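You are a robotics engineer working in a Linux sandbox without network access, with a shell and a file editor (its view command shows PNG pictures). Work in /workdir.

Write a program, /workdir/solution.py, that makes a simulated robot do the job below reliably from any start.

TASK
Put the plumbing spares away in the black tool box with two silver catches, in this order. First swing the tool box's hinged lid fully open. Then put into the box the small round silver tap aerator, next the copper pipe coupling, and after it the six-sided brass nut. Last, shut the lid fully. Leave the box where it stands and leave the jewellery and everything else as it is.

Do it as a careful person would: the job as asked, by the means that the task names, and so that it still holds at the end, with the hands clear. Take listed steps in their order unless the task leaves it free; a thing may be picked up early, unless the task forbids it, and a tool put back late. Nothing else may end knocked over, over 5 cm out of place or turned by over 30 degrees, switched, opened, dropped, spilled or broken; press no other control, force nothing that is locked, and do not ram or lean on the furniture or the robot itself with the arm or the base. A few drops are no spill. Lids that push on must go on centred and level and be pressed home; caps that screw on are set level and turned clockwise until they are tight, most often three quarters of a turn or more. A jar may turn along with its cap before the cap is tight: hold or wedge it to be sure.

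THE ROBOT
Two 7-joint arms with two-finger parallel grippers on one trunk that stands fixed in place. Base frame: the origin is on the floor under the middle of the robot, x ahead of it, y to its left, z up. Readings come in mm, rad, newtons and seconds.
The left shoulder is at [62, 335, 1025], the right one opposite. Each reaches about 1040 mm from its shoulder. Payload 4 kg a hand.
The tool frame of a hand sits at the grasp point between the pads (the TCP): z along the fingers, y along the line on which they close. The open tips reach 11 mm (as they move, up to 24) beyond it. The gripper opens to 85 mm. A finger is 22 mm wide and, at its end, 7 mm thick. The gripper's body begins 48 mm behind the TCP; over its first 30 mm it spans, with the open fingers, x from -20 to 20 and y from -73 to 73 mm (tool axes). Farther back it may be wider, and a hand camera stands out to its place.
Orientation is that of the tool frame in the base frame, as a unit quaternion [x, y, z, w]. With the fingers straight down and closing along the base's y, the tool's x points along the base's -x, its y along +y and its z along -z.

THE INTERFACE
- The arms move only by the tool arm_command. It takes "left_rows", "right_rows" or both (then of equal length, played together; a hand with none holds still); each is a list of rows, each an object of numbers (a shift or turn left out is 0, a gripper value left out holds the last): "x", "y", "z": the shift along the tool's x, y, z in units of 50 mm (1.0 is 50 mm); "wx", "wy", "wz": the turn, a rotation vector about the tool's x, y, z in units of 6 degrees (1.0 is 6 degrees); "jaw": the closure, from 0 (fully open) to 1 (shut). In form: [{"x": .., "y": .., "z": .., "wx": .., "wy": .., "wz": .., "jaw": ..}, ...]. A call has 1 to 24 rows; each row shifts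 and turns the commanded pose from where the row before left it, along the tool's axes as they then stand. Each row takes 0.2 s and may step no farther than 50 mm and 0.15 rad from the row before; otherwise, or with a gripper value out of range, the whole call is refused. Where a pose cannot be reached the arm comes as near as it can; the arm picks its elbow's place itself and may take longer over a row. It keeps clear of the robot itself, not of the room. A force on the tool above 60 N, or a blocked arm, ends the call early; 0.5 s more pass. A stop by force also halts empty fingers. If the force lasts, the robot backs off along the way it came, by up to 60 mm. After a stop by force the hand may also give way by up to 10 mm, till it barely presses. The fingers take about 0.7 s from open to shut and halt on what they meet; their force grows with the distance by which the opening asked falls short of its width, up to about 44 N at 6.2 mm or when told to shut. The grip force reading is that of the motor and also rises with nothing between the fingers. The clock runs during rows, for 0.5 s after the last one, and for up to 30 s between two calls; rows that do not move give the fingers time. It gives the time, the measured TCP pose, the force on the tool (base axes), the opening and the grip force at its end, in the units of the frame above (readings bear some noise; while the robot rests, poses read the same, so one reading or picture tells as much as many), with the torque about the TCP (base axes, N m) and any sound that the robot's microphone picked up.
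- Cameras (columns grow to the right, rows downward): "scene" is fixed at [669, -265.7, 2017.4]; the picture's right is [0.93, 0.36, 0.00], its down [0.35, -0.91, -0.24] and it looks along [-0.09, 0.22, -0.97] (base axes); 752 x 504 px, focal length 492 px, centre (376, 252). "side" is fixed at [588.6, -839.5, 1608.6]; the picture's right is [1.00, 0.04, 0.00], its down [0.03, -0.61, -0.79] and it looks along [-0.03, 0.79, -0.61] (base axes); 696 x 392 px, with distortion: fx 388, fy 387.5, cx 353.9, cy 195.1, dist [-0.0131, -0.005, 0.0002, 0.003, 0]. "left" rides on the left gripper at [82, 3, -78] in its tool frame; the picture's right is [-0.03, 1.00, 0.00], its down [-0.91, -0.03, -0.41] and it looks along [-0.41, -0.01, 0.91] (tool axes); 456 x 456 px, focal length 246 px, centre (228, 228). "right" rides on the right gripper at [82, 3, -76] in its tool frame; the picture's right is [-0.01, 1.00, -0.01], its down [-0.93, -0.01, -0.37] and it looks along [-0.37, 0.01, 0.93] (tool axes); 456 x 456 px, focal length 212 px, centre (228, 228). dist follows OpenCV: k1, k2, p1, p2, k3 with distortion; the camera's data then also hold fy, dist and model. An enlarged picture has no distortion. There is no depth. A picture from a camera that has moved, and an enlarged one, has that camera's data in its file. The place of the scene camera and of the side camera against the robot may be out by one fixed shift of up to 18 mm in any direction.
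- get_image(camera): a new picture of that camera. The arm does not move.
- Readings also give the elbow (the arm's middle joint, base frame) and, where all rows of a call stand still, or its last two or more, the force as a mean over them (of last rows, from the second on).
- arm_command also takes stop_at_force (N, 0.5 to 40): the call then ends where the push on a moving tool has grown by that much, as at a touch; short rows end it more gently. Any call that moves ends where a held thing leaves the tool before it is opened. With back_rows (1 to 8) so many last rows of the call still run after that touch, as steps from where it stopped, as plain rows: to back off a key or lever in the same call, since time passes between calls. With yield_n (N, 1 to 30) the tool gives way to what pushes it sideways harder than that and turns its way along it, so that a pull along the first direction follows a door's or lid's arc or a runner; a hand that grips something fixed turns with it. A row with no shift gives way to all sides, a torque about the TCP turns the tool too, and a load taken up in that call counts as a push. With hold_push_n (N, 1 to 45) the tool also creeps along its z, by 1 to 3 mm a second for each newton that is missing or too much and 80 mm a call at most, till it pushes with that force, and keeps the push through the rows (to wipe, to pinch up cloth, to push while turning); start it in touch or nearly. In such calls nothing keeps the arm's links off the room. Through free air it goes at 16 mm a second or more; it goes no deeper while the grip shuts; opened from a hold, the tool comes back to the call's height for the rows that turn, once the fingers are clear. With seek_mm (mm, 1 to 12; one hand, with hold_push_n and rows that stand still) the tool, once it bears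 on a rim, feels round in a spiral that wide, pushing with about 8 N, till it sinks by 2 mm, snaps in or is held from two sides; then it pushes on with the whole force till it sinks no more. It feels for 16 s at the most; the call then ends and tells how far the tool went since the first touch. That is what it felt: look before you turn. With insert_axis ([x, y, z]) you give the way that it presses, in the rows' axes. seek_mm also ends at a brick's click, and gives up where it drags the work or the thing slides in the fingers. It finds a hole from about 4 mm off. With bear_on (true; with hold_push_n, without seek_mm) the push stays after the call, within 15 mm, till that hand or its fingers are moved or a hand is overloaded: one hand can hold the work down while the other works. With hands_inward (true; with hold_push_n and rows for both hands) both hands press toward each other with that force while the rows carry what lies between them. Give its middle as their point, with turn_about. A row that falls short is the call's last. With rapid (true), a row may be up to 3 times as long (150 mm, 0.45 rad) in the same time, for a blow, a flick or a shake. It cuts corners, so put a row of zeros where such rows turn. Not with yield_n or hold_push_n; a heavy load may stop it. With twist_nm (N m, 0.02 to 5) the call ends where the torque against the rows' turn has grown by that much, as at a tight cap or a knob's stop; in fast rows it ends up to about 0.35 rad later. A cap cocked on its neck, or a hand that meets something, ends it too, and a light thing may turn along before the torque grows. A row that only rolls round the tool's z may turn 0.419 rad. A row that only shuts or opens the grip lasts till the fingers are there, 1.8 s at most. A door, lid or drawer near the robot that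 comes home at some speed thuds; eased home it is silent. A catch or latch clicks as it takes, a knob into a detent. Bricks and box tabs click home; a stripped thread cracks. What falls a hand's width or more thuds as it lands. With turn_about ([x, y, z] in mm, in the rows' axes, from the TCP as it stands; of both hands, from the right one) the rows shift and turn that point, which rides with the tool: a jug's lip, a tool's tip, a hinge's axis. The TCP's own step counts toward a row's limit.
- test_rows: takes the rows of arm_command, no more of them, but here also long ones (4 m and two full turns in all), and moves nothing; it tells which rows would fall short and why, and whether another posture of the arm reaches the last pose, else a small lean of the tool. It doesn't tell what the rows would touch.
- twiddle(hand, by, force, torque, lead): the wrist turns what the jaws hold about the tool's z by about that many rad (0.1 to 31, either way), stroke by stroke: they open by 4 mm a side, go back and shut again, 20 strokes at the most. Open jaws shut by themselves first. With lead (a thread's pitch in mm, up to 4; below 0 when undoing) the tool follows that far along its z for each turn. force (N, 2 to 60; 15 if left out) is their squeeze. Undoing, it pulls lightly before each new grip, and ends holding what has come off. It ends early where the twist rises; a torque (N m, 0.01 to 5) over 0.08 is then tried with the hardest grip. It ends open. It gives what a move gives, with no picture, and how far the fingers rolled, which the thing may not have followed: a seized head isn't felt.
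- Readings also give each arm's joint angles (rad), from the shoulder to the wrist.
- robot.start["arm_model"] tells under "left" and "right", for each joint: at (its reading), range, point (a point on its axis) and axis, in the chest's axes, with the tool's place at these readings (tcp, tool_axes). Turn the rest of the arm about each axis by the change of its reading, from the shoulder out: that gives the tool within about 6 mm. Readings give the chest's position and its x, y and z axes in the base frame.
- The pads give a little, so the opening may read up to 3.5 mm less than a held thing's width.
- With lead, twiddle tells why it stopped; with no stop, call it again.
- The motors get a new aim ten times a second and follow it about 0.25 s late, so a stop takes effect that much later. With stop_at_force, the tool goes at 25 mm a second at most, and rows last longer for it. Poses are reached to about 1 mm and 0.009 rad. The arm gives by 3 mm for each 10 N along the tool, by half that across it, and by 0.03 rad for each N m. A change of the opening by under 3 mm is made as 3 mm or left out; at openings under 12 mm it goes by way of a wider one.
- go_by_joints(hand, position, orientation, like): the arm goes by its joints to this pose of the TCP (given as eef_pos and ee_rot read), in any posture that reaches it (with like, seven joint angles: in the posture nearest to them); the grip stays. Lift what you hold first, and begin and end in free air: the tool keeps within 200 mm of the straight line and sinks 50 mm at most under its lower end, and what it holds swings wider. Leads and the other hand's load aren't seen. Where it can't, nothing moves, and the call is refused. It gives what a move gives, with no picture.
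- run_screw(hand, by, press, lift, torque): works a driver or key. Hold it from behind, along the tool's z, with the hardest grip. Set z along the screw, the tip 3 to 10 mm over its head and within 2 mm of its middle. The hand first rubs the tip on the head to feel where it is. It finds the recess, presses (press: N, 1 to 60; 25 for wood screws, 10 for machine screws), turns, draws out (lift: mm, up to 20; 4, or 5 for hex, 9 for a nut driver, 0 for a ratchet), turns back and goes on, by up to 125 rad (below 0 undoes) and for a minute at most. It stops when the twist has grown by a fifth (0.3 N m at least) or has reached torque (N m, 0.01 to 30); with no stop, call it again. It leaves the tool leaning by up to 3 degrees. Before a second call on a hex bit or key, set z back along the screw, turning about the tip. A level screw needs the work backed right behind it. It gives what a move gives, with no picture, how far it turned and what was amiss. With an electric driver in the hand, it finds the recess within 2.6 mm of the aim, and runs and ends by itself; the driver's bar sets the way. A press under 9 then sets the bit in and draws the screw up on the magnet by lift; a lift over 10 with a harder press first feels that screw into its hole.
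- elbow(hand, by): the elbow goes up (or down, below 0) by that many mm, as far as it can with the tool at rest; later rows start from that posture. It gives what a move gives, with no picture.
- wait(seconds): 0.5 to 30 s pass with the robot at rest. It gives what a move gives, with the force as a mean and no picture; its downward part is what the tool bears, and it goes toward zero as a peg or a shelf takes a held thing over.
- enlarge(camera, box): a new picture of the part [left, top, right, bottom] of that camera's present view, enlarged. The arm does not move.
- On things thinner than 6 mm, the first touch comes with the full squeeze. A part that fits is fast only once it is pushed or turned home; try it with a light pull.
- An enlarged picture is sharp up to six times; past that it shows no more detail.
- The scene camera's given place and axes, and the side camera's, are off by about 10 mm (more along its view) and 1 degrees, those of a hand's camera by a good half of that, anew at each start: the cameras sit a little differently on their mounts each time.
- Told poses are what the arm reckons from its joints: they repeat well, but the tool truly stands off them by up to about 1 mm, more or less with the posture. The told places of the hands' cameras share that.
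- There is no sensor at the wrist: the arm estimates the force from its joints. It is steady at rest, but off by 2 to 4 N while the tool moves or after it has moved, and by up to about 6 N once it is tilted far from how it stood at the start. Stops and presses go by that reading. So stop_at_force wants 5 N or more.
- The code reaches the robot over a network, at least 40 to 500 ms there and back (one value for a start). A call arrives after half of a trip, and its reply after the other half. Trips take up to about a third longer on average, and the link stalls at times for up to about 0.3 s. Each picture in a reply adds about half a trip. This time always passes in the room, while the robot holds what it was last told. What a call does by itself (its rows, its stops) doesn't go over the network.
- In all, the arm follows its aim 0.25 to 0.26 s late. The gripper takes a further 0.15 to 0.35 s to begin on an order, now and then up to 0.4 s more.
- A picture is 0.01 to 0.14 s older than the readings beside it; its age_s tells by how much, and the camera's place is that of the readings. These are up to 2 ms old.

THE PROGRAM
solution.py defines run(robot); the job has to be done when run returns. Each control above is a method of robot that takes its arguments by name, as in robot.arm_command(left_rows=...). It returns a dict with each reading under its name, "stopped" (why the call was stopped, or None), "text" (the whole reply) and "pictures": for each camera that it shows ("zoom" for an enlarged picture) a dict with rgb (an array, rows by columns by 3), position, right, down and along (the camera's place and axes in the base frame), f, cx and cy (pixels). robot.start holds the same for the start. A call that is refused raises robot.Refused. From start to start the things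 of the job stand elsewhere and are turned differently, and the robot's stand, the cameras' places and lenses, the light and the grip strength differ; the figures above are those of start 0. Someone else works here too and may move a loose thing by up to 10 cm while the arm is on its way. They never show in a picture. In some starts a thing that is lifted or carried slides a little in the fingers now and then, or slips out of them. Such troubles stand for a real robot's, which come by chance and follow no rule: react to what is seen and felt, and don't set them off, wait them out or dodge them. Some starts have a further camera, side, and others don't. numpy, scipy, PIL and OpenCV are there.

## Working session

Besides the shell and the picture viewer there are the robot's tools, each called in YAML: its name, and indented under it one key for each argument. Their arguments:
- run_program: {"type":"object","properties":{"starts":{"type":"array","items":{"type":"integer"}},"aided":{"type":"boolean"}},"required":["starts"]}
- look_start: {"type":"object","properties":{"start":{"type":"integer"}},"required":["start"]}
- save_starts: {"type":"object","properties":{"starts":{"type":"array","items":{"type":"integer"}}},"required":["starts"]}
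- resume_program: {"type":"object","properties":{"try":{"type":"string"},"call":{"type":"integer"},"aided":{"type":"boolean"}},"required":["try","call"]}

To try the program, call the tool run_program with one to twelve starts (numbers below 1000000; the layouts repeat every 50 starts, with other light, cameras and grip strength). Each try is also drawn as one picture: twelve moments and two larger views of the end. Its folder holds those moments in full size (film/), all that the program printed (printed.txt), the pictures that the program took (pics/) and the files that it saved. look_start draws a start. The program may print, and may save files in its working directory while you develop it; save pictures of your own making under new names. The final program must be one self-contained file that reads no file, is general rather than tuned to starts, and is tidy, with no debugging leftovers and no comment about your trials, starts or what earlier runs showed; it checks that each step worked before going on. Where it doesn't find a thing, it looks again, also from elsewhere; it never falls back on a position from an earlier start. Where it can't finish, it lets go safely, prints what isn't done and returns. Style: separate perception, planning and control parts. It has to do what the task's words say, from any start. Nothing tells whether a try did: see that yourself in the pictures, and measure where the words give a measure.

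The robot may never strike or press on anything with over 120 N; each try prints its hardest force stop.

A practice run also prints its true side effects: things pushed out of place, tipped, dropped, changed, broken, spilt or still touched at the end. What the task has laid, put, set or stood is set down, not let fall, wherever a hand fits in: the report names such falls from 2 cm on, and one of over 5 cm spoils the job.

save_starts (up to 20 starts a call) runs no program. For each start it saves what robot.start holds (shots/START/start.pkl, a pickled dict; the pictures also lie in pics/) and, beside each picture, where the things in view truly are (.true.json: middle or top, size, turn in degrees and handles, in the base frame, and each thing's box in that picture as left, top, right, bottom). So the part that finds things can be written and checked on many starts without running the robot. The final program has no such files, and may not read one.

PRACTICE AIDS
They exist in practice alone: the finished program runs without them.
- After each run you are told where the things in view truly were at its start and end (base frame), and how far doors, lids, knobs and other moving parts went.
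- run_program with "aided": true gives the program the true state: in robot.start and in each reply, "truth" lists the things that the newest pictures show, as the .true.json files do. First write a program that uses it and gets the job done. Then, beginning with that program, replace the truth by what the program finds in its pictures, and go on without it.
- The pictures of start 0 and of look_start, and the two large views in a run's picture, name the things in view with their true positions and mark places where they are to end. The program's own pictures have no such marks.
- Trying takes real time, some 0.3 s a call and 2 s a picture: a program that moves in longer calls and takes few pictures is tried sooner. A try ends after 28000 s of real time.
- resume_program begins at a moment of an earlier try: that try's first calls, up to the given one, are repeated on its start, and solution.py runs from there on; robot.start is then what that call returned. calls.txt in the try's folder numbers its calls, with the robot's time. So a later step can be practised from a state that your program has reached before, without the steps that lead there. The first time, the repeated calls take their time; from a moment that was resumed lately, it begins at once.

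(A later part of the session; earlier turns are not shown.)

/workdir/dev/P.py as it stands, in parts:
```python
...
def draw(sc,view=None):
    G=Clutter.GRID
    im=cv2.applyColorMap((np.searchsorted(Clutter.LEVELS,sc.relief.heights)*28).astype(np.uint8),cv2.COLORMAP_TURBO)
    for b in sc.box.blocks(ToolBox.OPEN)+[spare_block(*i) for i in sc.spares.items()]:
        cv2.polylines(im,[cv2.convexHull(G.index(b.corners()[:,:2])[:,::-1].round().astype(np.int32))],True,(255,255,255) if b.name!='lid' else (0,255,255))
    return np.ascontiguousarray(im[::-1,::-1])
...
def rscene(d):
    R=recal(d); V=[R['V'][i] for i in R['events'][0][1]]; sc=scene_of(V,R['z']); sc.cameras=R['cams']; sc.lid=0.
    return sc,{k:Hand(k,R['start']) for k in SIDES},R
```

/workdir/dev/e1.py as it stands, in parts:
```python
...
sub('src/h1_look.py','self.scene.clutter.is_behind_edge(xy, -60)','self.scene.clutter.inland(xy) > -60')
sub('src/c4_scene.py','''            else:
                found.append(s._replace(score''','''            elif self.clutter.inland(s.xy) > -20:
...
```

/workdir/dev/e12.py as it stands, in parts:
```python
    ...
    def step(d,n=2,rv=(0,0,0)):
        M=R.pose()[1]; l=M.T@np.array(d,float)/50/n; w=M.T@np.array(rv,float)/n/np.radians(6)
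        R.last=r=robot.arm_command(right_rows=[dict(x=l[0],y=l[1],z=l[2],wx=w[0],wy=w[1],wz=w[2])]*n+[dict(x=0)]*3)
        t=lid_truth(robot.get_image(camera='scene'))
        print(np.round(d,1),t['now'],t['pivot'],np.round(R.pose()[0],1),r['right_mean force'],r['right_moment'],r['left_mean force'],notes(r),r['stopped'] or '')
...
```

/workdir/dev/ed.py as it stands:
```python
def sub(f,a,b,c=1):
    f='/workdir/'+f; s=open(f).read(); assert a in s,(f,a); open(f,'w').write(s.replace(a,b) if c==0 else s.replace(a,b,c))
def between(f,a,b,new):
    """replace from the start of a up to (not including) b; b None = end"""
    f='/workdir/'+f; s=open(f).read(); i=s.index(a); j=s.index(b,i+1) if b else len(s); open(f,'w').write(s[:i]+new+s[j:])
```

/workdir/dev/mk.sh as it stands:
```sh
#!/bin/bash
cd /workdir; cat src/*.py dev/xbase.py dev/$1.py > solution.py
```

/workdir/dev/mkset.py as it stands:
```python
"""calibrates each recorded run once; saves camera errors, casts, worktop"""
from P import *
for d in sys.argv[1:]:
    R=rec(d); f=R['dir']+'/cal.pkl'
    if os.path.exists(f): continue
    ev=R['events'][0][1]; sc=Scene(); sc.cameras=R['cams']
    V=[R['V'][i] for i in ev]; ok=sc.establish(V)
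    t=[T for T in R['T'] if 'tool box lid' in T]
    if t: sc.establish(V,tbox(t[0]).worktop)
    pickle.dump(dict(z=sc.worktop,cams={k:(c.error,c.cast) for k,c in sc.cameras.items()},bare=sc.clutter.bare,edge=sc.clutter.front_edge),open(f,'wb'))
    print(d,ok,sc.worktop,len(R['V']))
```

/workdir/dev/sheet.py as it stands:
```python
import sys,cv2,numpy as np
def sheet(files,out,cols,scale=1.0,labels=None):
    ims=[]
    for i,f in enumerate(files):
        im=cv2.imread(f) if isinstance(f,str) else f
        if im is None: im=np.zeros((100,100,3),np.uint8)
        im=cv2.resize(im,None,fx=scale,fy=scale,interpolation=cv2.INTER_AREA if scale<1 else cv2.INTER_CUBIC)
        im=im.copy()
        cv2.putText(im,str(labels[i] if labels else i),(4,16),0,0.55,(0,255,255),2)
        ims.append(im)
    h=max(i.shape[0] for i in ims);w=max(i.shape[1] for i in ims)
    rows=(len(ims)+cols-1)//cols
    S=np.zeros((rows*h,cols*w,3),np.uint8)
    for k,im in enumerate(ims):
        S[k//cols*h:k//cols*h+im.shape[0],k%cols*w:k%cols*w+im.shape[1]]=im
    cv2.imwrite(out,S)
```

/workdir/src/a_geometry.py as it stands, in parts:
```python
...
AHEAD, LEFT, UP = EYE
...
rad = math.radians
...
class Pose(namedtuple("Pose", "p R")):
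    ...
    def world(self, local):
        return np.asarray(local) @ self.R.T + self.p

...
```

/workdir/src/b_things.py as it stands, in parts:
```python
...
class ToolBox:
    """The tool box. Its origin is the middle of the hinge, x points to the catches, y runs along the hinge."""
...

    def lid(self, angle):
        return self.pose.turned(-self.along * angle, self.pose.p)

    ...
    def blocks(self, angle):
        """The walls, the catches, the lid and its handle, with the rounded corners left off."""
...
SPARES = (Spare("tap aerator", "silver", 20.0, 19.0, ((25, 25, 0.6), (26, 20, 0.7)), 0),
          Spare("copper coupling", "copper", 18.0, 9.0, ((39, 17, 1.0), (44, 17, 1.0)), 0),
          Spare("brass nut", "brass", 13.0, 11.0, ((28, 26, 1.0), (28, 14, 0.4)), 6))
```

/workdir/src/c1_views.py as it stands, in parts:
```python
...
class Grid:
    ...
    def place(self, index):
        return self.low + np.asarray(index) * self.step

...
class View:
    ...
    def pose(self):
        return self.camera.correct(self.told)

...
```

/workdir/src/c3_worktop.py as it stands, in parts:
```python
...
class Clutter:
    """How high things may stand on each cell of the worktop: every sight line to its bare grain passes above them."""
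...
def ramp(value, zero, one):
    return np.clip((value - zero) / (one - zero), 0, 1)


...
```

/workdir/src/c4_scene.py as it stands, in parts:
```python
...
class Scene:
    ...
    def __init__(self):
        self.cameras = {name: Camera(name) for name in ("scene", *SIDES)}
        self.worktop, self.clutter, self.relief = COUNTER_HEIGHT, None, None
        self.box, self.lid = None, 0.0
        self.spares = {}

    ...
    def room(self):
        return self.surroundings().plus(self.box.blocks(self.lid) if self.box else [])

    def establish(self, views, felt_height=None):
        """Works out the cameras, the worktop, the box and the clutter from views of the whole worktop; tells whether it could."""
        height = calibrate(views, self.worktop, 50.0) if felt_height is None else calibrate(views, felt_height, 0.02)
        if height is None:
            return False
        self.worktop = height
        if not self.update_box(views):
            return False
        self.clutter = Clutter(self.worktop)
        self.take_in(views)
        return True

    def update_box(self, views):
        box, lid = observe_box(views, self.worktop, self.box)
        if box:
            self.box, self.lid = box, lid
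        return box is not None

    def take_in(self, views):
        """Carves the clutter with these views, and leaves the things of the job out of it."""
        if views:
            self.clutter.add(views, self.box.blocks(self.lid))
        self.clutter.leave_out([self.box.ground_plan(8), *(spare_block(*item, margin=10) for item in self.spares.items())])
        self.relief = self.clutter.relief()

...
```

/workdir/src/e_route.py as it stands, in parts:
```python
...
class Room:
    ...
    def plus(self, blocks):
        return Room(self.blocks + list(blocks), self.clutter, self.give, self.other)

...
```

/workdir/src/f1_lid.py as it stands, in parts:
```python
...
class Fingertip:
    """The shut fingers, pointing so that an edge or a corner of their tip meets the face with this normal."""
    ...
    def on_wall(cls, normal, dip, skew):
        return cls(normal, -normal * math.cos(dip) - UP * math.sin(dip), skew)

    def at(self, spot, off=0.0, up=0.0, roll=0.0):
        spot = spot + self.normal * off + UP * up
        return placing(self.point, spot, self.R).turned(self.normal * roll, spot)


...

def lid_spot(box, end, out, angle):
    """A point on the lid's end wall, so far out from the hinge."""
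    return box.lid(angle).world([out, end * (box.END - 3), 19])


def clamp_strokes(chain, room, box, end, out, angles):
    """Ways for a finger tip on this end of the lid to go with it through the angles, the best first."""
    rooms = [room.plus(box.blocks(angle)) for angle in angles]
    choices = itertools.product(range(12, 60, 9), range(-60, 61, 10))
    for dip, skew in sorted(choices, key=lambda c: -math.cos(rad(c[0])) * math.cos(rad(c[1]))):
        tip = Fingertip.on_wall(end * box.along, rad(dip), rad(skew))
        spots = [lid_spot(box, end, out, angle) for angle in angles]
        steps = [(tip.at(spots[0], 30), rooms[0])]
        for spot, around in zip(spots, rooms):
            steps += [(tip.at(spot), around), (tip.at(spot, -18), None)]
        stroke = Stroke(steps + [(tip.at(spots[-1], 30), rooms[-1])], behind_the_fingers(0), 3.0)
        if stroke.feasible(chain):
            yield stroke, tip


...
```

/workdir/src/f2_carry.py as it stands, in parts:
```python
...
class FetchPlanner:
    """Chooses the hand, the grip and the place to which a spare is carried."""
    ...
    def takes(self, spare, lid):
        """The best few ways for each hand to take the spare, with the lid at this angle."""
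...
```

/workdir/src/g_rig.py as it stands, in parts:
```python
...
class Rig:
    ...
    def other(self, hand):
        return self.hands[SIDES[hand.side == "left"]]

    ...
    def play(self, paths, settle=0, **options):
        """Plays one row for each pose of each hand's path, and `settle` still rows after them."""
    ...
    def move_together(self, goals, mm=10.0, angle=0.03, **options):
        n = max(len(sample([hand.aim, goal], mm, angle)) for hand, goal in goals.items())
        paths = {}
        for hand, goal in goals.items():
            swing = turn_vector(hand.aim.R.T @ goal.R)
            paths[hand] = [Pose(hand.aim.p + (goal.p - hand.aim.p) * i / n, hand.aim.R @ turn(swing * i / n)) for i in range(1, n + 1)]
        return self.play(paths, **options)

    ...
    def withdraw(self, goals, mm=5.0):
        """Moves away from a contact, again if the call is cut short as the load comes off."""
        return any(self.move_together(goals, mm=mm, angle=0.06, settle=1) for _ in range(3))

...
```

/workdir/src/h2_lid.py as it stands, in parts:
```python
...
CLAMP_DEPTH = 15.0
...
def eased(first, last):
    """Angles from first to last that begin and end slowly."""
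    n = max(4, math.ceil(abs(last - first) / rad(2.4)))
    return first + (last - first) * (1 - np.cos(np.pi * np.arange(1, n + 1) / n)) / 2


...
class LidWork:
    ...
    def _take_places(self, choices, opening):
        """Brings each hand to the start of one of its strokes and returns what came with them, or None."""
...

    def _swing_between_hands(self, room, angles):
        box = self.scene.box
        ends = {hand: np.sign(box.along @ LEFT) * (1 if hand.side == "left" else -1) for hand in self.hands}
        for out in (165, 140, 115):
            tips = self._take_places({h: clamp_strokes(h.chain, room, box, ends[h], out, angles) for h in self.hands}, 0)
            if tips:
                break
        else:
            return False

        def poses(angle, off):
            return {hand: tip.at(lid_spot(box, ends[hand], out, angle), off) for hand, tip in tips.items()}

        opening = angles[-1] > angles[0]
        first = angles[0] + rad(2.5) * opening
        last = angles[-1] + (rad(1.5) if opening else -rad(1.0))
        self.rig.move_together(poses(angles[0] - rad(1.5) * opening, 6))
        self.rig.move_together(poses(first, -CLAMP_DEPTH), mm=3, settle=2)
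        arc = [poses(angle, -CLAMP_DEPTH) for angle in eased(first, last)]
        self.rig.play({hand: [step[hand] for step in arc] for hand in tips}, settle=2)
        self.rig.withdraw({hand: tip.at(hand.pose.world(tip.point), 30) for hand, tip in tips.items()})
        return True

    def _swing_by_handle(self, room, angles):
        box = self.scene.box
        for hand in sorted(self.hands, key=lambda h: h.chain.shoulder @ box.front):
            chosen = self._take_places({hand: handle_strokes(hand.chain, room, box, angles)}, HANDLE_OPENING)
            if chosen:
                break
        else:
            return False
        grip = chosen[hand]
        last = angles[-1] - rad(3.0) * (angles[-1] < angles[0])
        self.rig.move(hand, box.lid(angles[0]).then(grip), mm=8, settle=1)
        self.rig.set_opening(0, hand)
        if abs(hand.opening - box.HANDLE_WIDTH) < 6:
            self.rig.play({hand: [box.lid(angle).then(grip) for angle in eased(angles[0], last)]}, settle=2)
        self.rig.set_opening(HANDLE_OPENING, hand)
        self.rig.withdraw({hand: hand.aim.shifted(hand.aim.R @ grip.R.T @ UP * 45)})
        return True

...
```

```bash
cd /workdir/dev && cat > e3.py <<'E'
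from ed import *
sub('src/b_things.py','''    def lid(self, angle):''','''    def toward(self, other, share):
        """This box after it has slid this share of the way to where the other stands."""
        yaw = self.yaw + share * math.remainder(other.yaw - self.yaw, 2 * math.pi)
        return ToolBox(*(self.centre + share * (other.centre - self.centre)), yaw, self.worktop)

    def lid(self, angle):''')
sub('src/c4_scene.py','self.box, self.lid = None, 0.0','self.box, self.home, self.lid = None, None, 0.0')
sub('src/c4_scene.py','''        self.clutter = Clutter(self.worktop)
''','''        self.home, self.clutter = self.box, Clutter(self.worktop)
''')
between('src/f1_lid.py','def clamp_strokes','    for dip, skew in sorted(choices, key=lambda c: -math','''def clamp_strokes(chain, room, course, end, out):
    """Ways for a finger tip on this end of the lid to go with it through a course of (box, angle), the best first."""
    rooms = [room.plus(box.blocks(angle)) for box, angle in course]
    spots = [lid_spot(box, angle, end, out) for box, angle in course]
    choices = itertools.product(range(12, 60, 9), range(-60, 61, 10))
''')
sub('src/f1_lid.py','''        tip = Fingertip.on_wall(end * box.along, rad(dip), rad(skew))
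        spots = [lid_spot(box, end, out, angle) for angle in angles]
''','''        tip = Fingertip.on_wall(end * course[0][0].along, rad(dip), rad(skew))
''')
sub('src/f1_lid.py','def lid_spot(box, end, out, angle):','''def lid_course(box, home, angles):
    """Pairs of (box, angle) for a swing in whose second half the box is guided to `home`."""
    return [(box.toward(home, ramp(angle, (angles[0] + angles[-1]) / 2, angles[-1])), angle) for angle in angles]


def lid_spot(box, angle, end, out):''')
between('src/h2_lid.py','    def _swing_between_hands','    def _swing_by_handle','''    def _swing_between_hands(self, room, angles):
        """Swings the lid clamped by its ends. While shutting, this takes back what the box has slid from its place."""
        box, opening = self.scene.box, angles[-1] > angles[0]
        ends = {hand: np.sign(box.along @ LEFT) * (1 if hand.side == "left" else -1) for hand in self.hands}
        for home, out in itertools.product([box] if opening else [self.scene.home, box], (165, 140, 115)):
            course = lid_course(box, home, angles)
            tips = self._take_places({h: clamp_strokes(h.chain, room, course, ends[h], out) for h in self.hands}, 0)
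            if tips:
                break
        else:
            return False

        def poses(stand, angle, off):
            return {hand: tip.at(lid_spot(stand, angle, ends[hand], out), off) for hand, tip in tips.items()}

        first = angles[0] + rad(2.5) * opening
        last = angles[-1] + (rad(1.5) if opening else -rad(1.0))
        self.rig.move_together(poses(box, angles[0] - rad(1.5) * opening, 6))
        self.rig.move_together(poses(box, first, -CLAMP_DEPTH), mm=3, settle=2)
        arc = [poses(*step, -CLAMP_DEPTH) for step in lid_course(box, home, eased(first, last))]
        self.rig.play({hand: [step[hand] for step in arc] for hand in tips}, settle=2)
        self.rig.withdraw({hand: tip.at(hand.pose.world(tip.point), 30) for hand, tip in tips.items()})
        return True

''')
E
python e3.py; cd ..; sed -n '/^def lid_course/,/^HANDLE_OPENING/p' src/f1_lid.py; dev/mk.sh xlog
```

```text
def lid_course(box, home, angles):
    """Pairs of (box, angle) for a swing in whose second half the box is guided to `home`."""
    return [(box.toward(home, ramp(angle, (angles[0] + angles[-1]) / 2, angles[-1])), angle) for angle in angles]


def lid_spot(box, angle, end, out):
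    """A point on the lid's end wall, so far out from the hinge."""
    return box.lid(angle).world([out, end * (box.END - 3), 19])


def clamp_strokes(chain, room, course, end, out):
    """Ways for a finger tip on this end of the lid to go with it through a course of (box, angle), the best first."""
    rooms = [room.plus(box.blocks(angle)) for box, angle in course]
    spots = [lid_spot(box, angle, end, out) for box, angle in course]
    choices = itertools.product(range(12, 60, 9), range(-60, 61, 10))
    for dip, skew in sorted(choices, key=lambda c: -math.cos(rad(c[0])) * math.cos(rad(c[1]))):
        tip = Fingertip.on_wall(end * course[0][0].along, rad(dip), rad(skew))
        steps = [(tip.at(spots[0], 30), rooms[0])]
        for spot, around in zip(spots, rooms):
            steps += [(tip.at(spot), around), (tip.at(spot, -18), None)]
        stroke = Stroke(steps + [(tip.at(spots[-1], 30), rooms[-1])], behind_the_fingers(0), 3.0)
        if stroke.feasible(chain):
            yield stroke, tip


HANDLE_OPENING = 42.0
```

run_program:
  starts: [166,161,162,163,164,167,168,169,173,174,178,179]
  aided: true

```text
start 166: the program ran to its end; ended at 363 s after 149 calls; force stops 0; side effects: none; picture: runs/042_start166/film.png
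truly, at the start (base frame, mm): tool box lid middle [757.0, 153.0, 981.0], turned to -0.0 degrees (shut 0.0, open 105.0); scaled tap aerator middle [639.0, -123.0, 824.0], turned 169.0 degrees; copper coupling middle [572.0, -212.0, 824.0], turned 105.0 degrees; brass union nut middle [565.0, 84.0, 821.0], turned -120.0 degrees
truly, at the end (base frame, mm): tool box lid middle [754.0, 150.0, 981.0], turned to -0.0 degrees (shut 0.0, open 105.0); scaled tap aerator middle [754.0, 151.0, 828.0], turned -141.0 degrees; copper coupling middle [773.0, 65.0, 828.0], turned 149.0 degrees; brass union nut middle [770.0, 215.0, 825.0], turned -103.0 degrees
truly, parts that move: tool box lid turns from 0 (shut) to 105 (open) degrees: -0 at the start, -0 to 105 on the way, -0 at the end; wax warmer dial turns from 0 (shut) to 100 (open) degrees: 0 at the start, 0 to 0 on the way, 0 at the end; weekly pill box Monday lid turns from 0 (shut) to 110 (open) degrees: -0 at the start, -0 to -0 on the way, -0 at the end; weekly pill box Tuesday lid turns from 0 (shut) to 110 (open) degrees: 20.9 at the start, 18.3 to 20.9 on the way, 18.3 at the end; weekly pill box Wednesday lid turns from 0 (shut) to 110 (open) degrees: -0 at the start, -0 to 21 on the way, 21 at the end; weekly pill box Wednesday lid turns from 0 (shut) to 110 (open) degrees: 21 at the start, 21 to 21 on the way, 21 at the end; weekly pill box Thursday lid turns from 0 (shut) to 110 (open) degrees: -0 at the start, -0 to -0 on the way, -0 at the end; weekly pill box Friday lid turns from 0 (shut) to 110 (open) degrees: 17.2 at the start, 17.2 to 17.2 on the way, 17.2 at the end
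STOP open 113 ['stopped in row 5 (left hand): the held thing left the tool; ']
box err [ 1.6 -0.8 -0.6] -0.2 lid 105/105.0 moved 24
box err [ 1.7 -0.9 -0.6] -0.2 lid 105/105.0 moved 24
The spares are in the tool box and its lid is shut.

start 161: the program ran to its end; ended at 444 s after 192 calls; force stops 0; side effects: none; picture: runs/042_start161/film.png
truly, at the start (base frame, mm): tool box lid middle [598.0, 144.0, 987.0], turned to -0.0 degrees (shut 0.0, open 105.0); scaled tap aerator middle [621.0, -196.0, 830.0], turned 76.0 degrees; copper coupling middle [526.0, -283.0, 829.0], turned 118.0 degrees; brass union nut middle [667.0, -108.0, 826.0], turned 16.0 degrees
truly, at the end (base frame, mm): tool box lid middle [603.0, 146.0, 987.0], turned to -0.0 degrees (shut 0.0, open 105.0); scaled tap aerator middle [606.0, 28.0, 836.0], turned -179.0 degrees; copper coupling middle [603.0, 119.0, 833.0], turned 40.0 degrees; brass union nut middle [598.0, 176.0, 830.0], turned -152.0 degrees
truly, parts that move: tool box lid turns from 0 (shut) to 105 (open) degrees: -0 at the start, -0 to 105 on the way, -0 at the end; weekly pill box Wednesday lid turns from 0 (shut) to 110 (open) degrees: 16.1 at the start, -0 to 16.1 on the way, -0 at the end; weekly pill box Tuesday lid turns from 0 (shut) to 110 (open) degrees: 17.1 at the start, 16.1 to 17.1 on the way, 16.1 at the end; weekly pill box Thursday lid turns from 0 (shut) to 110 (open) degrees: -0 at the start, -0 to -0 on the way, -0 at the end; weekly pill box Friday lid turns from 0 (shut) to 110 (open) degrees: -0 at the start, -0 to -0 on the way, -0 at the end; weekly pill box Monday lid turns from 0 (shut) to 110 (open) degrees: -0 at the start, -0 to -0 on the way, -0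 at the end; weekly pill box Saturday lid turns from 0 (shut) to 110 (open) degrees: -0 at the start, -0 to -0 on the way, -0 at the end; weekly pill box Sunday lid turns from 0 (shut) to 110 (open) degrees: -0 at the start, -0 to -0 on the way, -0 at the end
STOP tap aerator 191 ['heard: thud, thud', 'stopped in row 8 (right hand): the held thing left the tool;']
SEARCH tap aerator [614.7 -98.6]
take False 36.9
SEARCH copper coupling [ 528.   -284.33]
STOP brass nut 306 ['stopped in row 5 (right hand): the held thing left the tool;']
SEARCH brass nut [ 644.2 -137.4]
The spares are in the tool box and its lid is shut.

start 162: the program ran to its end; ended at 402 s after 165 calls; force stops 0; side effects: none; picture: runs/042_start162/film.png
truly, at the start (base frame, mm): tool box lid middle [655.0, 146.0, 970.0], turned to -0.0 degrees (shut 0.0, open 105.0); scaled tap aerator middle [502.0, -413.0, 813.0], turned 22.0 degrees; copper coupling middle [828.0, -72.0, 812.0], turned 152.0 degrees; brass union nut middle [547.0, -343.0, 809.0], turned -169.0 degrees
truly, at the end (base frame, mm): tool box lid middle [658.0, 147.0, 970.0], turned to -0.0 degrees (shut 0.0, open 105.0); scaled tap aerator middle [652.0, 116.0, 817.0], turned 72.0 degrees; copper coupling middle [667.0, 206.0, 816.0], turned 177.0 degrees; brass union nut middle [642.0, 58.0, 813.0], turned -129.0 degrees
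truly, parts that move: tool box lid turns from 0 (shut) to 105 (open) degrees: -0 at the start, -0 to 105 on the way, -0 at the end; weekly pill box Tuesday lid turns from 0 (shut) to 110 (open) degrees: 15.4 at the start, 15.4 to 21.9 on the way, 15.4 at the end; weekly pill box Monday lid turns from 0 (shut) to 110 (open) degrees: -0 at the start, -0 to -0 on the way, -0 at the end; wax warmer dial turns from 0 (shut) to 100 (open) degrees: 0 at the start, 0 to 0 on the way, 0 at the end; weekly pill box Friday lid turns from 0 (shut) to 110 (open) degrees: -0 at the start, -0 to 19.6 on the way, 19.6 at the end; weekly pill box Saturday lid turns from 0 (shut) to 110 (open) degrees: -0 at the start, -0 to -0 on the way, -0 at the end; weekly pill box Monday lid turns from 0 (shut) to 110 (open) degrees: -0 at the start, -0 to -0 on the way, -0 at the end; weekly pill box Tuesday lid turns from 0 (shut) to 110 (open) degrees: 15.4 at the start, 15.4 to 15.4 on the way, 15.4 at the end
carry copper coupling right 27 60  40 60 11
STOP copper coupling 227 ['stopped in row 6 (right hand): the held thing left the tool;']
SEARCH copper coupling [ 792.5 -155.3]
The spares are in the tool box and its lid is shut.

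start 163: the program ran to its end; ended at 372 s after 165 calls; force stops 0; side effects: none; picture: runs/042_start163/film.png
truly, at the start (base frame, mm): tool box lid middle [649.0, 264.0, 974.0], turned to -0.0 degrees (shut 0.0, open 105.0); scaled tap aerator middle [567.0, -170.0, 817.0], turned -88.0 degrees; copper coupling middle [710.0, -82.0, 817.0], turned -98.0 degrees; brass union nut middle [841.0, 53.0, 814.0], turned -145.0 degrees
truly, at the end (base frame, mm): tool box lid middle [653.0, 268.0, 974.0], turned to -0.0 degrees (shut 0.0, open 105.0); scaled tap aerator middle [650.0, 178.0, 821.0], turned -66.0 degrees; copper coupling middle [653.0, 240.0, 821.0], turned -120.0 degrees; brass union nut middle [655.0, 297.0, 818.0], turned -132.0 degrees
truly, parts that move: tool box lid turns from 0 (shut) to 105 (open) degrees: -0 at the start, -0 to 105 on the way, -0 at the end; wax warmer dial turns from 0 (shut) to 100 (open) degrees: 0 at the start, 0 to 0 on the way, 0 at the end; ultrasonic cleaner start button slides from 0 (shut) to 2 (open) mm: -0 at the start, -0 to -0 on the way, -0 at the end; heated roller set switch slides from 0 (shut) to 12 (open) mm: -0 at the start, -0 to -0 on the way, -0 at the end; weekly pill box Monday lid turns from 0 (shut) to 110 (open) degrees: -0 at the start, -0 to -0 on the way, -0 at the end; weekly pill box Tuesday lid turns from 0 (shut) to 110 (open) degrees: -0 at the start, -0 to -0 on the way, -0 at the end; weekly pill box Wednesday lid turns from 0 (shut) to 110 (open) degrees: -0 at the start, -0 to -0 on the way, -0 at the end; weekly pill box Thursday lid turns from 0 (shut) to 110 (open) degrees: -0 at the start, -0 to -0 on the way, -0 at the end
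take False 48.4
SEARCH brass nut [841.16  52.89]
The spares are in the tool box and its lid is shut.

start 164: the program ran to its end; ended at 361 s after 146 calls; force stops 0; side effects: none; picture: runs/042_start164/film.png
truly, at the start (base frame, mm): tool box lid middle [627.0, 210.0, 975.0], turned to -0.0 degrees (shut 0.0, open 105.0); scaled tap aerator middle [717.0, -178.0, 818.0], turned 54.0 degrees; copper coupling middle [560.0, -127.0, 818.0], turned 42.0 degrees; brass union nut middle [689.0, -117.0, 815.0], turned -130.0 degrees
truly, at the end (base frame, mm): tool box lid middle [635.0, 213.0, 975.0], turned to -0.0 degrees (shut 0.0, open 105.0); scaled tap aerator middle [642.0, 126.0, 822.0], turned 88.0 degrees; copper coupling middle [638.0, 183.0, 822.0], turned 86.0 degrees; brass union nut middle [633.0, 240.0, 819.0], turned -92.0 degrees
truly, parts that move: tool box lid turns from 0 (shut) to 105 (open) degrees: -0 at the start, -0 to 105 on the way, -0 at the end; weekly pill box Monday lid turns from 0 (shut) to 110 (open) degrees: 15.9 at the start, -0 to 15.9 on the way, -0 at the end; weekly pill box Tuesday lid turns from 0 (shut) to 110 (open) degrees: 14.3 at the start, -0 to 14.3 on the way, -0 at the end; wax warmer dial turns from 0 (shut) to 100 (open) degrees: 0 at the start, 0 to 0 on the way, 0 at the end; ultrasonic cleaner lid turns from 0 (shut) to 100 (open) degrees: -0 at the start, -0 to -0 on the way, -0 at the end; heated roller set switch slides from 0 (shut) to 12 (open) mm: -0 at the start, -0 to -0 on the way, -0 at the end; UV steriliser door turns from 0 (shut) to 105 (open) degrees: 0 at the start, 0 to 0 on the way, 0 at the end; weekly pill box Wednesday lid turns from 0 (shut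) to 110 (open) degrees: 16.8 at the start, -0 to 16.8 on the way, 16.8 at the end
The spares are in the tool box and its lid is shut.

start 167: the program ran to its end; ended at 377 s after 154 calls; force stops 0; side effects: none; picture: runs/042_start167/film.png
truly, at the start (base frame, mm): tool box lid middle [711.0, 131.0, 971.0], turned to -0.0 degrees (shut 0.0, open 105.0); scaled tap aerator middle [727.0, -136.0, 814.0], turned 124.0 degrees; copper coupling middle [798.0, -147.0, 814.0], turned 144.0 degrees; brass union nut middle [709.0, -266.0, 811.0], turned 42.0 degrees
truly, at the end (base frame, mm): tool box lid middle [719.0, 132.0, 971.0], turned to -0.0 degrees (shut 0.0, open 105.0); scaled tap aerator middle [720.0, 132.0, 818.0], turned 160.0 degrees; copper coupling middle [718.0, 43.0, 818.0], turned 135.0 degrees; brass union nut middle [749.0, 191.0, 815.0], turned 6.0 degrees
truly, parts that move: tool box lid turns from 0 (shut) to 105 (open) degrees: -0 at the start, -0 to 105 on the way, -0 at the end; weekly pill box Tuesday lid turns from 0 (shut) to 110 (open) degrees: -0 at the start, -0 to -0 on the way, -0 at the end; weekly pill box Monday lid turns from 0 (shut) to 110 (open) degrees: -0 at the start, -0 to -0 on the way, -0 at the end; weekly pill box Wednesday lid turns from 0 (shut) to 110 (open) degrees: -0 at the start, -0 to -0 on the way, -0 at the end; wax warmer dial turns from 0 (shut) to 100 (open) degrees: 0 at the start, 0 to 0 on the way, 0 at the end; weekly pill box Thursday lid turns from 0 (shut) to 110 (open) degrees: 18.2 at the start, 18.2 to 18.2 on the way, 18.2 at the end; weekly pill box Wednesday lid turns from 0 (shut) to 110 (open) degrees: -0 at the start, -0 to -0 on the way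, -0 at the end; weekly pill box Tuesday lid turns from 0 (shut) to 110 (open) degrees: -0 at the start, -0 to -0 on the way, -0 at the end
The spares are in the tool box and its lid is shut.

start 168: the program ran to its end; ended at 368 s after 148 calls; force stops 0; side effects: none; picture: runs/042_start168/film.png
truly, at the start (base frame, mm): tool box lid middle [636.0, 76.0, 968.0], turned to -0.0 degrees (shut 0.0, open 105.0); scaled tap aerator middle [603.0, -207.0, 811.0], turned -19.0 degrees; copper coupling middle [467.0, -285.0, 811.0], turned 15.0 degrees; brass union nut middle [756.0, -310.0, 808.0], turned -138.0 degrees
truly, at the end (base frame, mm): tool box lid middle [639.0, 78.0, 968.0], turned to -0.0 degrees (shut 0.0, open 105.0); scaled tap aerator middle [624.0, -8.0, 815.0], turned 116.0 degrees; copper coupling middle [637.0, 80.0, 815.0], turned 35.0 degrees; brass union nut middle [677.0, 135.0, 812.0], turned -73.0 degrees
truly, parts that move: tool box lid turns from 0 (shut) to 105 (open) degrees: -0 at the start, -0 to 105 on the way, -0 at the end; weekly pill box Monday lid turns from 0 (shut) to 110 (open) degrees: 18.1 at the start, -0 to 18.1 on the way, 18.1 at the end; weekly pill box Tuesday lid turns from 0 (shut) to 110 (open) degrees: -0 at the start, -0 to -0 on the way, -0 at the end; weekly pill box Wednesday lid turns from 0 (shut) to 110 (open) degrees: -0 at the start, -0 to -0 on the way, -0 at the end; weekly pill box Saturday lid turns from 0 (shut) to 110 (open) degrees: -0 at the start, -0 to -0 on the way, -0 at the end; weekly pill box Sunday lid turns from 0 (shut) to 110 (open) degrees: -0 at the start, -0 to -0 on the way, -0 at the end; weekly pill box Friday lid turns from 0 (shut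) to 110 (open) degrees: -0 at the start, -0 to -0 on the way, -0 at the end; weekly pill box Wednesday lid turns from 0 (shut) to 110 (open) degrees: 20.4 at the start, 20.4 to 20.4 on the way, 20.4 at the end
The spares are in the tool box and its lid is shut.

start 169: the program ran to its end; ended at 442 s after 174 calls; force stops 0; side effects: none; picture: runs/042_start169/film.png
truly, at the start (base frame, mm): tool box lid middle [565.0, 339.0, 972.0], turned to -0.0 degrees (shut 0.0, open 105.0); scaled tap aerator middle [721.0, -93.0, 816.0], turned -155.0 degrees; copper coupling middle [671.0, -114.0, 815.0], turned 31.0 degrees; brass union nut middle [667.0, -66.0, 812.0], turned 146.0 degrees
truly, at the end (base frame, mm): tool box lid middle [572.0, 341.0, 973.0], turned to -0.0 degrees (shut 0.0, open 105.0); scaled tap aerator middle [571.0, 340.0, 820.0], turned 177.0 degrees; copper coupling middle [615.0, 289.0, 819.0], turned 169.0 degrees; brass union nut middle [543.0, 428.0, 816.0], turned 176.0 degrees
truly, parts that move: tool box lid turns from 0 (shut) to 105 (open) degrees: -0 at the start, -0 to 105 on the way, -0 at the end; weekly pill box Wednesday lid turns from 0 (shut) to 110 (open) degrees: -0 at the start, -0 to -0 on the way, -0 at the end; weekly pill box Tuesday lid turns from 0 (shut) to 110 (open) degrees: -0 at the start, -0 to -0 on the way, -0 at the end; weekly pill box Thursday lid turns from 0 (shut) to 110 (open) degrees: -0 at the start, -0 to -0 on the way, -0 at the end; weekly pill box Monday lid turns from 0 (shut) to 110 (open) degrees: -0 at the start, -0 to 21.3 on the way, -0 at the end; weekly pill box Saturday lid turns from 0 (shut) to 110 (open) degrees: 20.8 at the start, 15.6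 to 20.8 on the way, 15.6 at the end; weekly pill box Friday lid turns from 0 (shut) to 110 (open) degrees: -0 at the start, -0 to -0 on the way, -0 at the end; weekly pill box Sunday lid turns from 0 (shut) to 110 (open) degrees: 14.1 at the start, -0 to 14.1 on the way, -0 at the end
STOP copper coupling 233 ['heard: thud', 'stopped in row 9 (left hand): the held thing left the tool; ']
SEARCH copper coupling [613.1 110.5]
carry copper coupling right 18 36  42 62 2
The spares are in the tool box and its lid is shut.

start 173: the program ran to its end; ended at 526 s after 207 calls; force stops 0; side effects: none; picture: runs/042_start173/film.png
truly, at the start (base frame, mm): tool box lid middle [624.0, 173.0, 986.0], turned to -0.0 degrees (shut 0.0, open 105.0); scaled tap aerator middle [566.0, -249.0, 829.0], turned 14.0 degrees; copper coupling middle [709.0, -235.0, 828.0], turned 61.0 degrees; brass union nut middle [752.0, -101.0, 825.0], turned -57.0 degrees
truly, at the end (base frame, mm): tool box lid middle [619.0, 183.0, 986.0], turned to -0.0 degrees (shut 0.0, open 105.0); scaled tap aerator middle [605.0, 155.0, 833.0], turned 57.0 degrees; copper coupling middle [584.0, 103.0, 832.0], turned 70.0 degrees; brass union nut middle [650.0, 265.0, 835.0], turned -119.0 degrees
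truly, parts that move: tool box lid turns from 0 (shut) to 105 (open) degrees: -0 at the start, -0 to 105 on the way, -0 at the end; weekly pill box Monday lid turns from 0 (shut) to 110 (open) degrees: 20.2 at the start, -0 to 20.2 on the way, -0 at the end; weekly pill box Tuesday lid turns from 0 (shut) to 110 (open) degrees: -0 at the start, -0 to -0 on the way, -0 at the end; weekly pill box Wednesday lid turns from 0 (shut) to 110 (open) degrees: -0 at the start, -0 to 20.2 on the way, 20.2 at the end; weekly pill box Thursday lid turns from 0 (shut) to 110 (open) degrees: -0 at the start, -0 to 19.4 on the way, 19.4 at the end; weekly pill box Friday lid turns from 0 (shut) to 110 (open) degrees: -0 at the start, -0 to -0 on the way, -0 at the end; weekly pill box Sunday lid turns from 0 (shut) to 110 (open) degrees: 20.5 at the start, 20.5 to 20.5 on the way, 20.5 at the end; weekly pill box Saturday lid turns from 0 (shut) to 110 (open) degrees: 14.1 at the start, -0 to 14.1 on the way, -0 at the end
STOP brass nut 269 ['stopped in row 4 (right hand): the held thing left the tool;']
SEARCH brass nut [ 712.2 -130.4]
The spares are in the tool box and its lid is shut.

start 174: the program ran to its end; ended at 383 s after 157 calls; force stops 0; side effects: none; picture: runs/042_start174/film.png
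truly, at the start (base frame, mm): tool box lid middle [575.0, 330.0, 986.0], turned to -0.0 degrees (shut 0.0, open 105.0); scaled tap aerator middle [679.0, -74.0, 829.0], turned 178.0 degrees; copper coupling middle [827.0, 26.0, 829.0], turned 22.0 degrees; brass union nut middle [569.0, -51.0, 826.0], turned -48.0 degrees; weekly pill box Wednesday lid middle [702.0, -269.0, 847.0], turned to 15.7 degrees (shut 0.0, open 110.0); weekly pill box Monday lid middle [697.0, -429.0, 847.0], turned to 16.3 degrees (shut 0.0, open 110.0); weekly pill box Tuesday lid middle [694.0, -245.0, 841.0], turned to -0.0 degrees (shut 0.0, open 110.0); weekly pill box Thursday lid middle [710.0, -294.0, 848.0], turned to 19.7 degrees (shut 0.0, open 110.0); weekly pill box Monday lid middle [687.0, -220.0, 841.0], turned to -0.0 degrees (shut 0.0, open 110.0); weekly pill box Tuesday lid middle [694.0, -455.0, 841.0], turned to -0.0 degrees (shut 0.0, open 110.0); weekly pill box Friday lid middle [715.0, -320.0, 841.0], turned to -0.0 degrees (shut 0.0, open 110.0)
truly, at the end (base frame, mm): tool box lid middle [580.0, 335.0, 986.0], turned to -0.0 degrees (shut 0.0, open 105.0); scaled tap aerator middle [578.0, 281.0, 833.0], turned -137.0 degrees; copper coupling middle [578.0, 365.0, 833.0], turned 83.0 degrees; brass union nut middle [577.0, 456.0, 830.0], turned -89.0 degrees
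truly, parts that move: tool box lid turns from 0 (shut) to 105 (open) degrees: -0 at the start, -0 to 105 on the way, -0 at the end; weekly pill box Wednesday lid turns from 0 (shut) to 110 (open) degrees: 15.7 at the start, -0 to 15.7 on the way, -0 at the end; weekly pill box Monday lid turns from 0 (shut) to 110 (open) degrees: 16.3 at the start, 16.3 to 16.3 on the way, 16.3 at the end; weekly pill box Tuesday lid turns from 0 (shut) to 110 (open) degrees: -0 at the start, -0 to -0 on the way, -0 at the end; weekly pill box Thursday lid turns from 0 (shut) to 110 (open) degrees: 19.7 at the start, 19.7 to 19.7 on the way, 19.7 at the end; weekly pill box Monday lid turns from 0 (shut) to 110 (open) degrees: -0 at the start, -0 to -0 on the way, -0 at the end; weekly pill box Tuesday lid turns from 0 (shut) to 110 (open) degrees: -0 at the start, -0 to -0 on the way, -0 at the end; weekly pill box Friday lid turns from 0 (shut) to 110 (open) degrees: -0 at the start, -0 to -0 on the way, -0 at the end
The spares are in the tool box and its lid is shut.

start 178: the program ran to its end; ended at 397 s after 154 calls; force stops 0; side effects: none; picture: runs/042_start178/film.png
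truly, at the start (base frame, mm): tool box lid middle [604.0, 321.0, 971.0], turned to -0.0 degrees (shut 0.0, open 105.0); scaled tap aerator middle [586.0, -142.0, 815.0], turned -80.0 degrees; copper coupling middle [658.0, -10.0, 814.0], turned -136.0 degrees; brass union nut middle [745.0, 49.0, 811.0], turned -122.0 degrees
truly, at the end (base frame, mm): tool box lid middle [616.0, 320.0, 972.0], turned to -0.0 degrees (shut 0.0, open 105.0); scaled tap aerator middle [624.0, 301.0, 819.0], turned -19.0 degrees; copper coupling middle [597.0, 378.0, 818.0], turned -174.0 degrees; brass union nut middle [641.0, 235.0, 815.0], turned -104.0 degrees
truly, parts that move: tool box lid turns from 0 (shut) to 105 (open) degrees: -0 at the start, -0 to 105 on the way, -0 at the end; wax warmer dial turns from 0 (shut) to 100 (open) degrees: 0 at the start, 0 to 0 on the way, 0 at the end; heated roller set switch slides from 0 (shut) to 12 (open) mm: -0 at the start, -0 to -0 on the way, -0 at the end; weekly pill box Monday lid turns from 0 (shut) to 110 (open) degrees: 19.6 at the start, 17.8 to 19.6 on the way, 19.6 at the end; weekly pill box Tuesday lid turns from 0 (shut) to 110 (open) degrees: -0 at the start, -0 to -0 on the way, -0 at the end; weekly pill box Wednesday lid turns from 0 (shut) to 110 (open) degrees: -0 at the start, -0 to -0 on the way, -0 at the end; weekly pill box Thursday lid turns from 0 (shut) to 110 (open) degrees: -0 at the start, -0 to -0 on the way, -0 at the end; UV steriliser door turns from 0 (shut) to 105 (open) degrees: 0 at the start, 0 to 0 on the way, 0 at the end
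box err [-0.1  0.2 -0.3] 0.3 lid 0/2.4 moved 12
The spares are in the tool box and its lid is shut.

start 179: the program ran to its end; ended at 310 s after 125 calls; force stops 0; side effects: steriliser was pushed out of place; picture: runs/042_start179/film.png
truly, at the start (base frame, mm): tool box lid middle [710.0, 134.0, 983.0], turned to -0.0 degrees (shut 0.0, open 105.0); scaled tap aerator middle [726.0, -181.0, 827.0], turned 77.0 degrees; copper coupling middle [596.0, -296.0, 826.0], turned -144.0 degrees; brass union nut middle [888.0, -35.0, 823.0], turned -85.0 degrees
truly, at the end (base frame, mm): tool box lid middle [901.0, 128.0, 1033.0], turned to 105.0 degrees (shut 0.0, open 105.0); scaled tap aerator middle [722.0, 46.0, 831.0], turned 93.0 degrees; tool box top [727.0, 134.0, 821.0], turned -92.0 degrees; copper coupling middle [755.0, 133.0, 830.0], turned -145.0 degrees; brass union nut middle [870.0, -27.0, 823.0], turned -60.0 degrees
truly, parts that move: tool box lid turns from 0 (shut) to 105 (open) degrees: -0 at the start, -0 to 105 on the way, 105 at the end; wax warmer dial turns from 0 (shut) to 100 (open) degrees: 0 at the start, 0 to 0 on the way, 0 at the end; weekly pill box Monday lid turns from 0 (shut) to 110 (open) degrees: 13.8 at the start, 13.8 to 13.8 on the way, 13.8 at the end; weekly pill box Monday lid turns from 0 (shut) to 110 (open) degrees: 20.8 at the start, 20.8 to 20.8 on the way, 20.8 at the end; weekly pill box Saturday lid turns from 0 (shut) to 110 (open) degrees: 16.5 at the start, 16.5 to 16.5 on the way, 16.5 at the end; weekly pill box Friday lid turns from 0 (shut) to 110 (open) degrees: -0 at the start, -0 to -0 on the way, -0 at the end; weekly pill box Thursday lid turns from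 0 (shut) to 110 (open) degrees: -0 at the start, -0 to -0 on the way, -0 at the end; weekly pill box Wednesday lid turns from 0 (shut) to 110 (open) degrees: -0 at the start, -0 to -0 on the way, -0 at the end
ASIDE brass nut
STOP brass nut 266 ['stopped in row 14 (right hand): the arm was blocked (hand on']
carry brass nut right 95 66  26 37 11
take False 36.9
SEARCH brass nut [888.61 -35.2 ]
ASIDE brass nut
Stopped: no hand can get at the brass nut. Not done: put the brass nut into the box; shut the lid.
```

```bash
cd /workdir && grep -n "cand\|box err" runs/042_start179/detail.txt | head -9 | cut -c1-150; grep -A24 -m1 "ASIDE" runs/042_start179/detail.txt | cut -c1-220; grep -n "carry brass" -B3 runs/038_start129/detail.txt | cut -c1-150; cd dev; python mkset.py 179; cat > v3.py <<'E'
from P import *
sc,H,R=rscene(179); sp=SPARES[2]; pl=FetchPlanner(sc,list(H.values()))
for lid in (0,ToolBox.OPEN): print([(round(f.cost),f.hand.side,f.grip.tilt) for f in pl.takes(sp,lid)])
a=draw(sc); n=len(R['V']); print([(i,s['side'],s['phase']) for i,s in enumerate(R['shots'])][15:])
sc.update_box([R['V'][i] for i in [e for e in R['events'] if e[0]=='box'][2][1]]); sc.take_in(R['V'][17:19]); b=draw(sc)
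ims=[cv2.resize(v.rgb[:,:,::-1],(335,335)) for v in R['V'][17:21]]
cv2.imwrite('/workdir/view/l1.png',np.vstack([np.hstack([a,b]),np.hstack(ims)]))
E
python v3.py
```

```text
20:box err [-0.3  0.4  3. ] 0.6 lid 0/-0.0 moved 0
27:box err [0.5 0.4 0. ] 0.6 lid 0/-0.0 moved 0
28:cand ator [7, 8] [('5.85', [-0.8, 0.3], '25x25'), ('1.08', [112.5, 580.4], '25x25')] 10.0
29:cand ling [7, 8] [('3.91', [1.1, 0.7], '42x16'), ('2.03', [171.0, -315.2], '39x18')] 9.0
30:cand  nut [7, 8] [('3.02', [1.3, -0.1], '26x26')] 6.0
65:box err [ 2.3 -1.6  0. ] -0.3 lid 105/105.0 moved 16
71:cand ator [13] [('1.08', [-0.0, 0.3], '25x25')] 10.0
87:cand ator [14] [('1.09', [0.1, 0.8], '25x25')] 14.0
91:cand ling [15] [('0.95', [0.3, 0.3], '38x15')] 9.0
ASIDE brass nut
  t246 l [ 350  640 1250] f[-1  1  0] w85.2 r [ 684 -268 1036] f[-2  2 -1] w33.6
  t247 l [ 350  640 1250] f[-1  1  0] w85.2 r [ 684 -268 1036] f[-1  2 -1] w85.2
  t251 l [ 350  640 1250] f[-1  1  0] w85.2 r [ 684 -268 1036] f[ 0  3 -3] w85.2 right hand out of reach, approached as far as the arm can: row 1
  t254 l [ 350  640 1250] f[-1  0 -1] w85.2 r [ 598 -136 1036] f[ 0  2 -2] w85.2
  t266 l [ 350  640 1250] f[0 2 1] w85.2 r [ 875 -133  932] f[-2  3 -2] w84.9 stopped in row 14 (right hand): the arm was blocked (hand on something outside); the commanded pose 
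  t268 l [ 350  640 1250] f[0 1 2] w85.2 r [ 859 -116  875] f[ 1  2 -1] w85.2
carry brass nut right 95 66  26 37 11
  t270 l [ 350  640 1250] f[0 1 2] w85.2 r [ 859 -116  875] f[ 1  2 -1] w37.5
cand  nut [19] [('0.80', [0.6, -0.2], '31x26')] 6.0
  t272 l [ 350  640 1250] f[0 0 2] w85.2 r [870 -83 860] f[ 0  4 -1] w37.5
  t274 l [ 350  640 1250] f[0 0 2] w85.2 r [882 -50 846] f[-1  2 -2] w37.5
  t276 l [ 350  640 1250] f[0 1 2] w85.2 r [882 -51 847] f[0 2 1] w3.9
  t278 l [ 350  640 1250] f[0 1 2] w85.2 r [883 -50 846] f[-1  2 -2] w36.9
  t280 l [ 350  640 1250] f[0 1 2] w85.2 r [ 858 -116  875] f[ 0  3 -3] w36.9
take False 36.9
SEARCH brass nut [888.61 -35.2 ]
  t282 l [ 350  640 1250] f[-1  0  0] w85.2 r [ 759 -182  922] f[-1  4 -2] w36.9
  t284 l [ 350  640 1250] f[-1  0  0] w85.2 r [ 760 -182  922] f[-1  4 -2] w85.2
  t287 l [ 350  640 1250] f[-1  1  1] w85.2 r [ 810 -123 1006] f[0 1 0] w85.2
cand  nut [21, 22] [('1.34', [-0.0, -0.6], '27x28')] 6.0
ASIDE brass nut
  t293 l [ 350  640 1250] f[0 0 0] w85.2 r [ 752 -166  908] f[ 0  2 -2] w85.2
  t296 l [ 350  640 1250] f[-1  0 -1] w85.2 r [ 796 -112  987] f[0 1 0] w85.2
  t305 l [ 350  640 1250] f[-1  0 -1] w85.2 r [ 796 -112  987] f[ 0  2 -2] w85.2 right hand out of reach, approached as far as the arm can: row 1
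105-put at floor 6.1
106-cand ling [16] [('0.76', [0.2, 0.2], '46x19')] 12.5
107-  t263 l [ 349  639 1251] f[0 1 1] w84.8 r [ 862 -115  873] f[-3  0  1] w33.2
108:carry brass nut right 88 66 27 38 10
179 True 817.0028774757559 25
[(68, 'right', 60), (70, 'right', 66), (76, 'right', 66)]
[(70, 'right', 66), (76, 'right', 66), (77, 'right', 66)]
[(15, 'right', 'copper coupling'), (16, 'right', 'copper coupling'), (17, 'right', 'brass nut'), (18, 'right', 'brass nut'), (19, 'right', 'brass nut'), (20, 'right', 'brass nut'), (21, 'right', 'brass nut'), (22, 'right', 'brass nut'), (23, 'right', 'brass nut'), (24, 'right', 'brass nut')]
```

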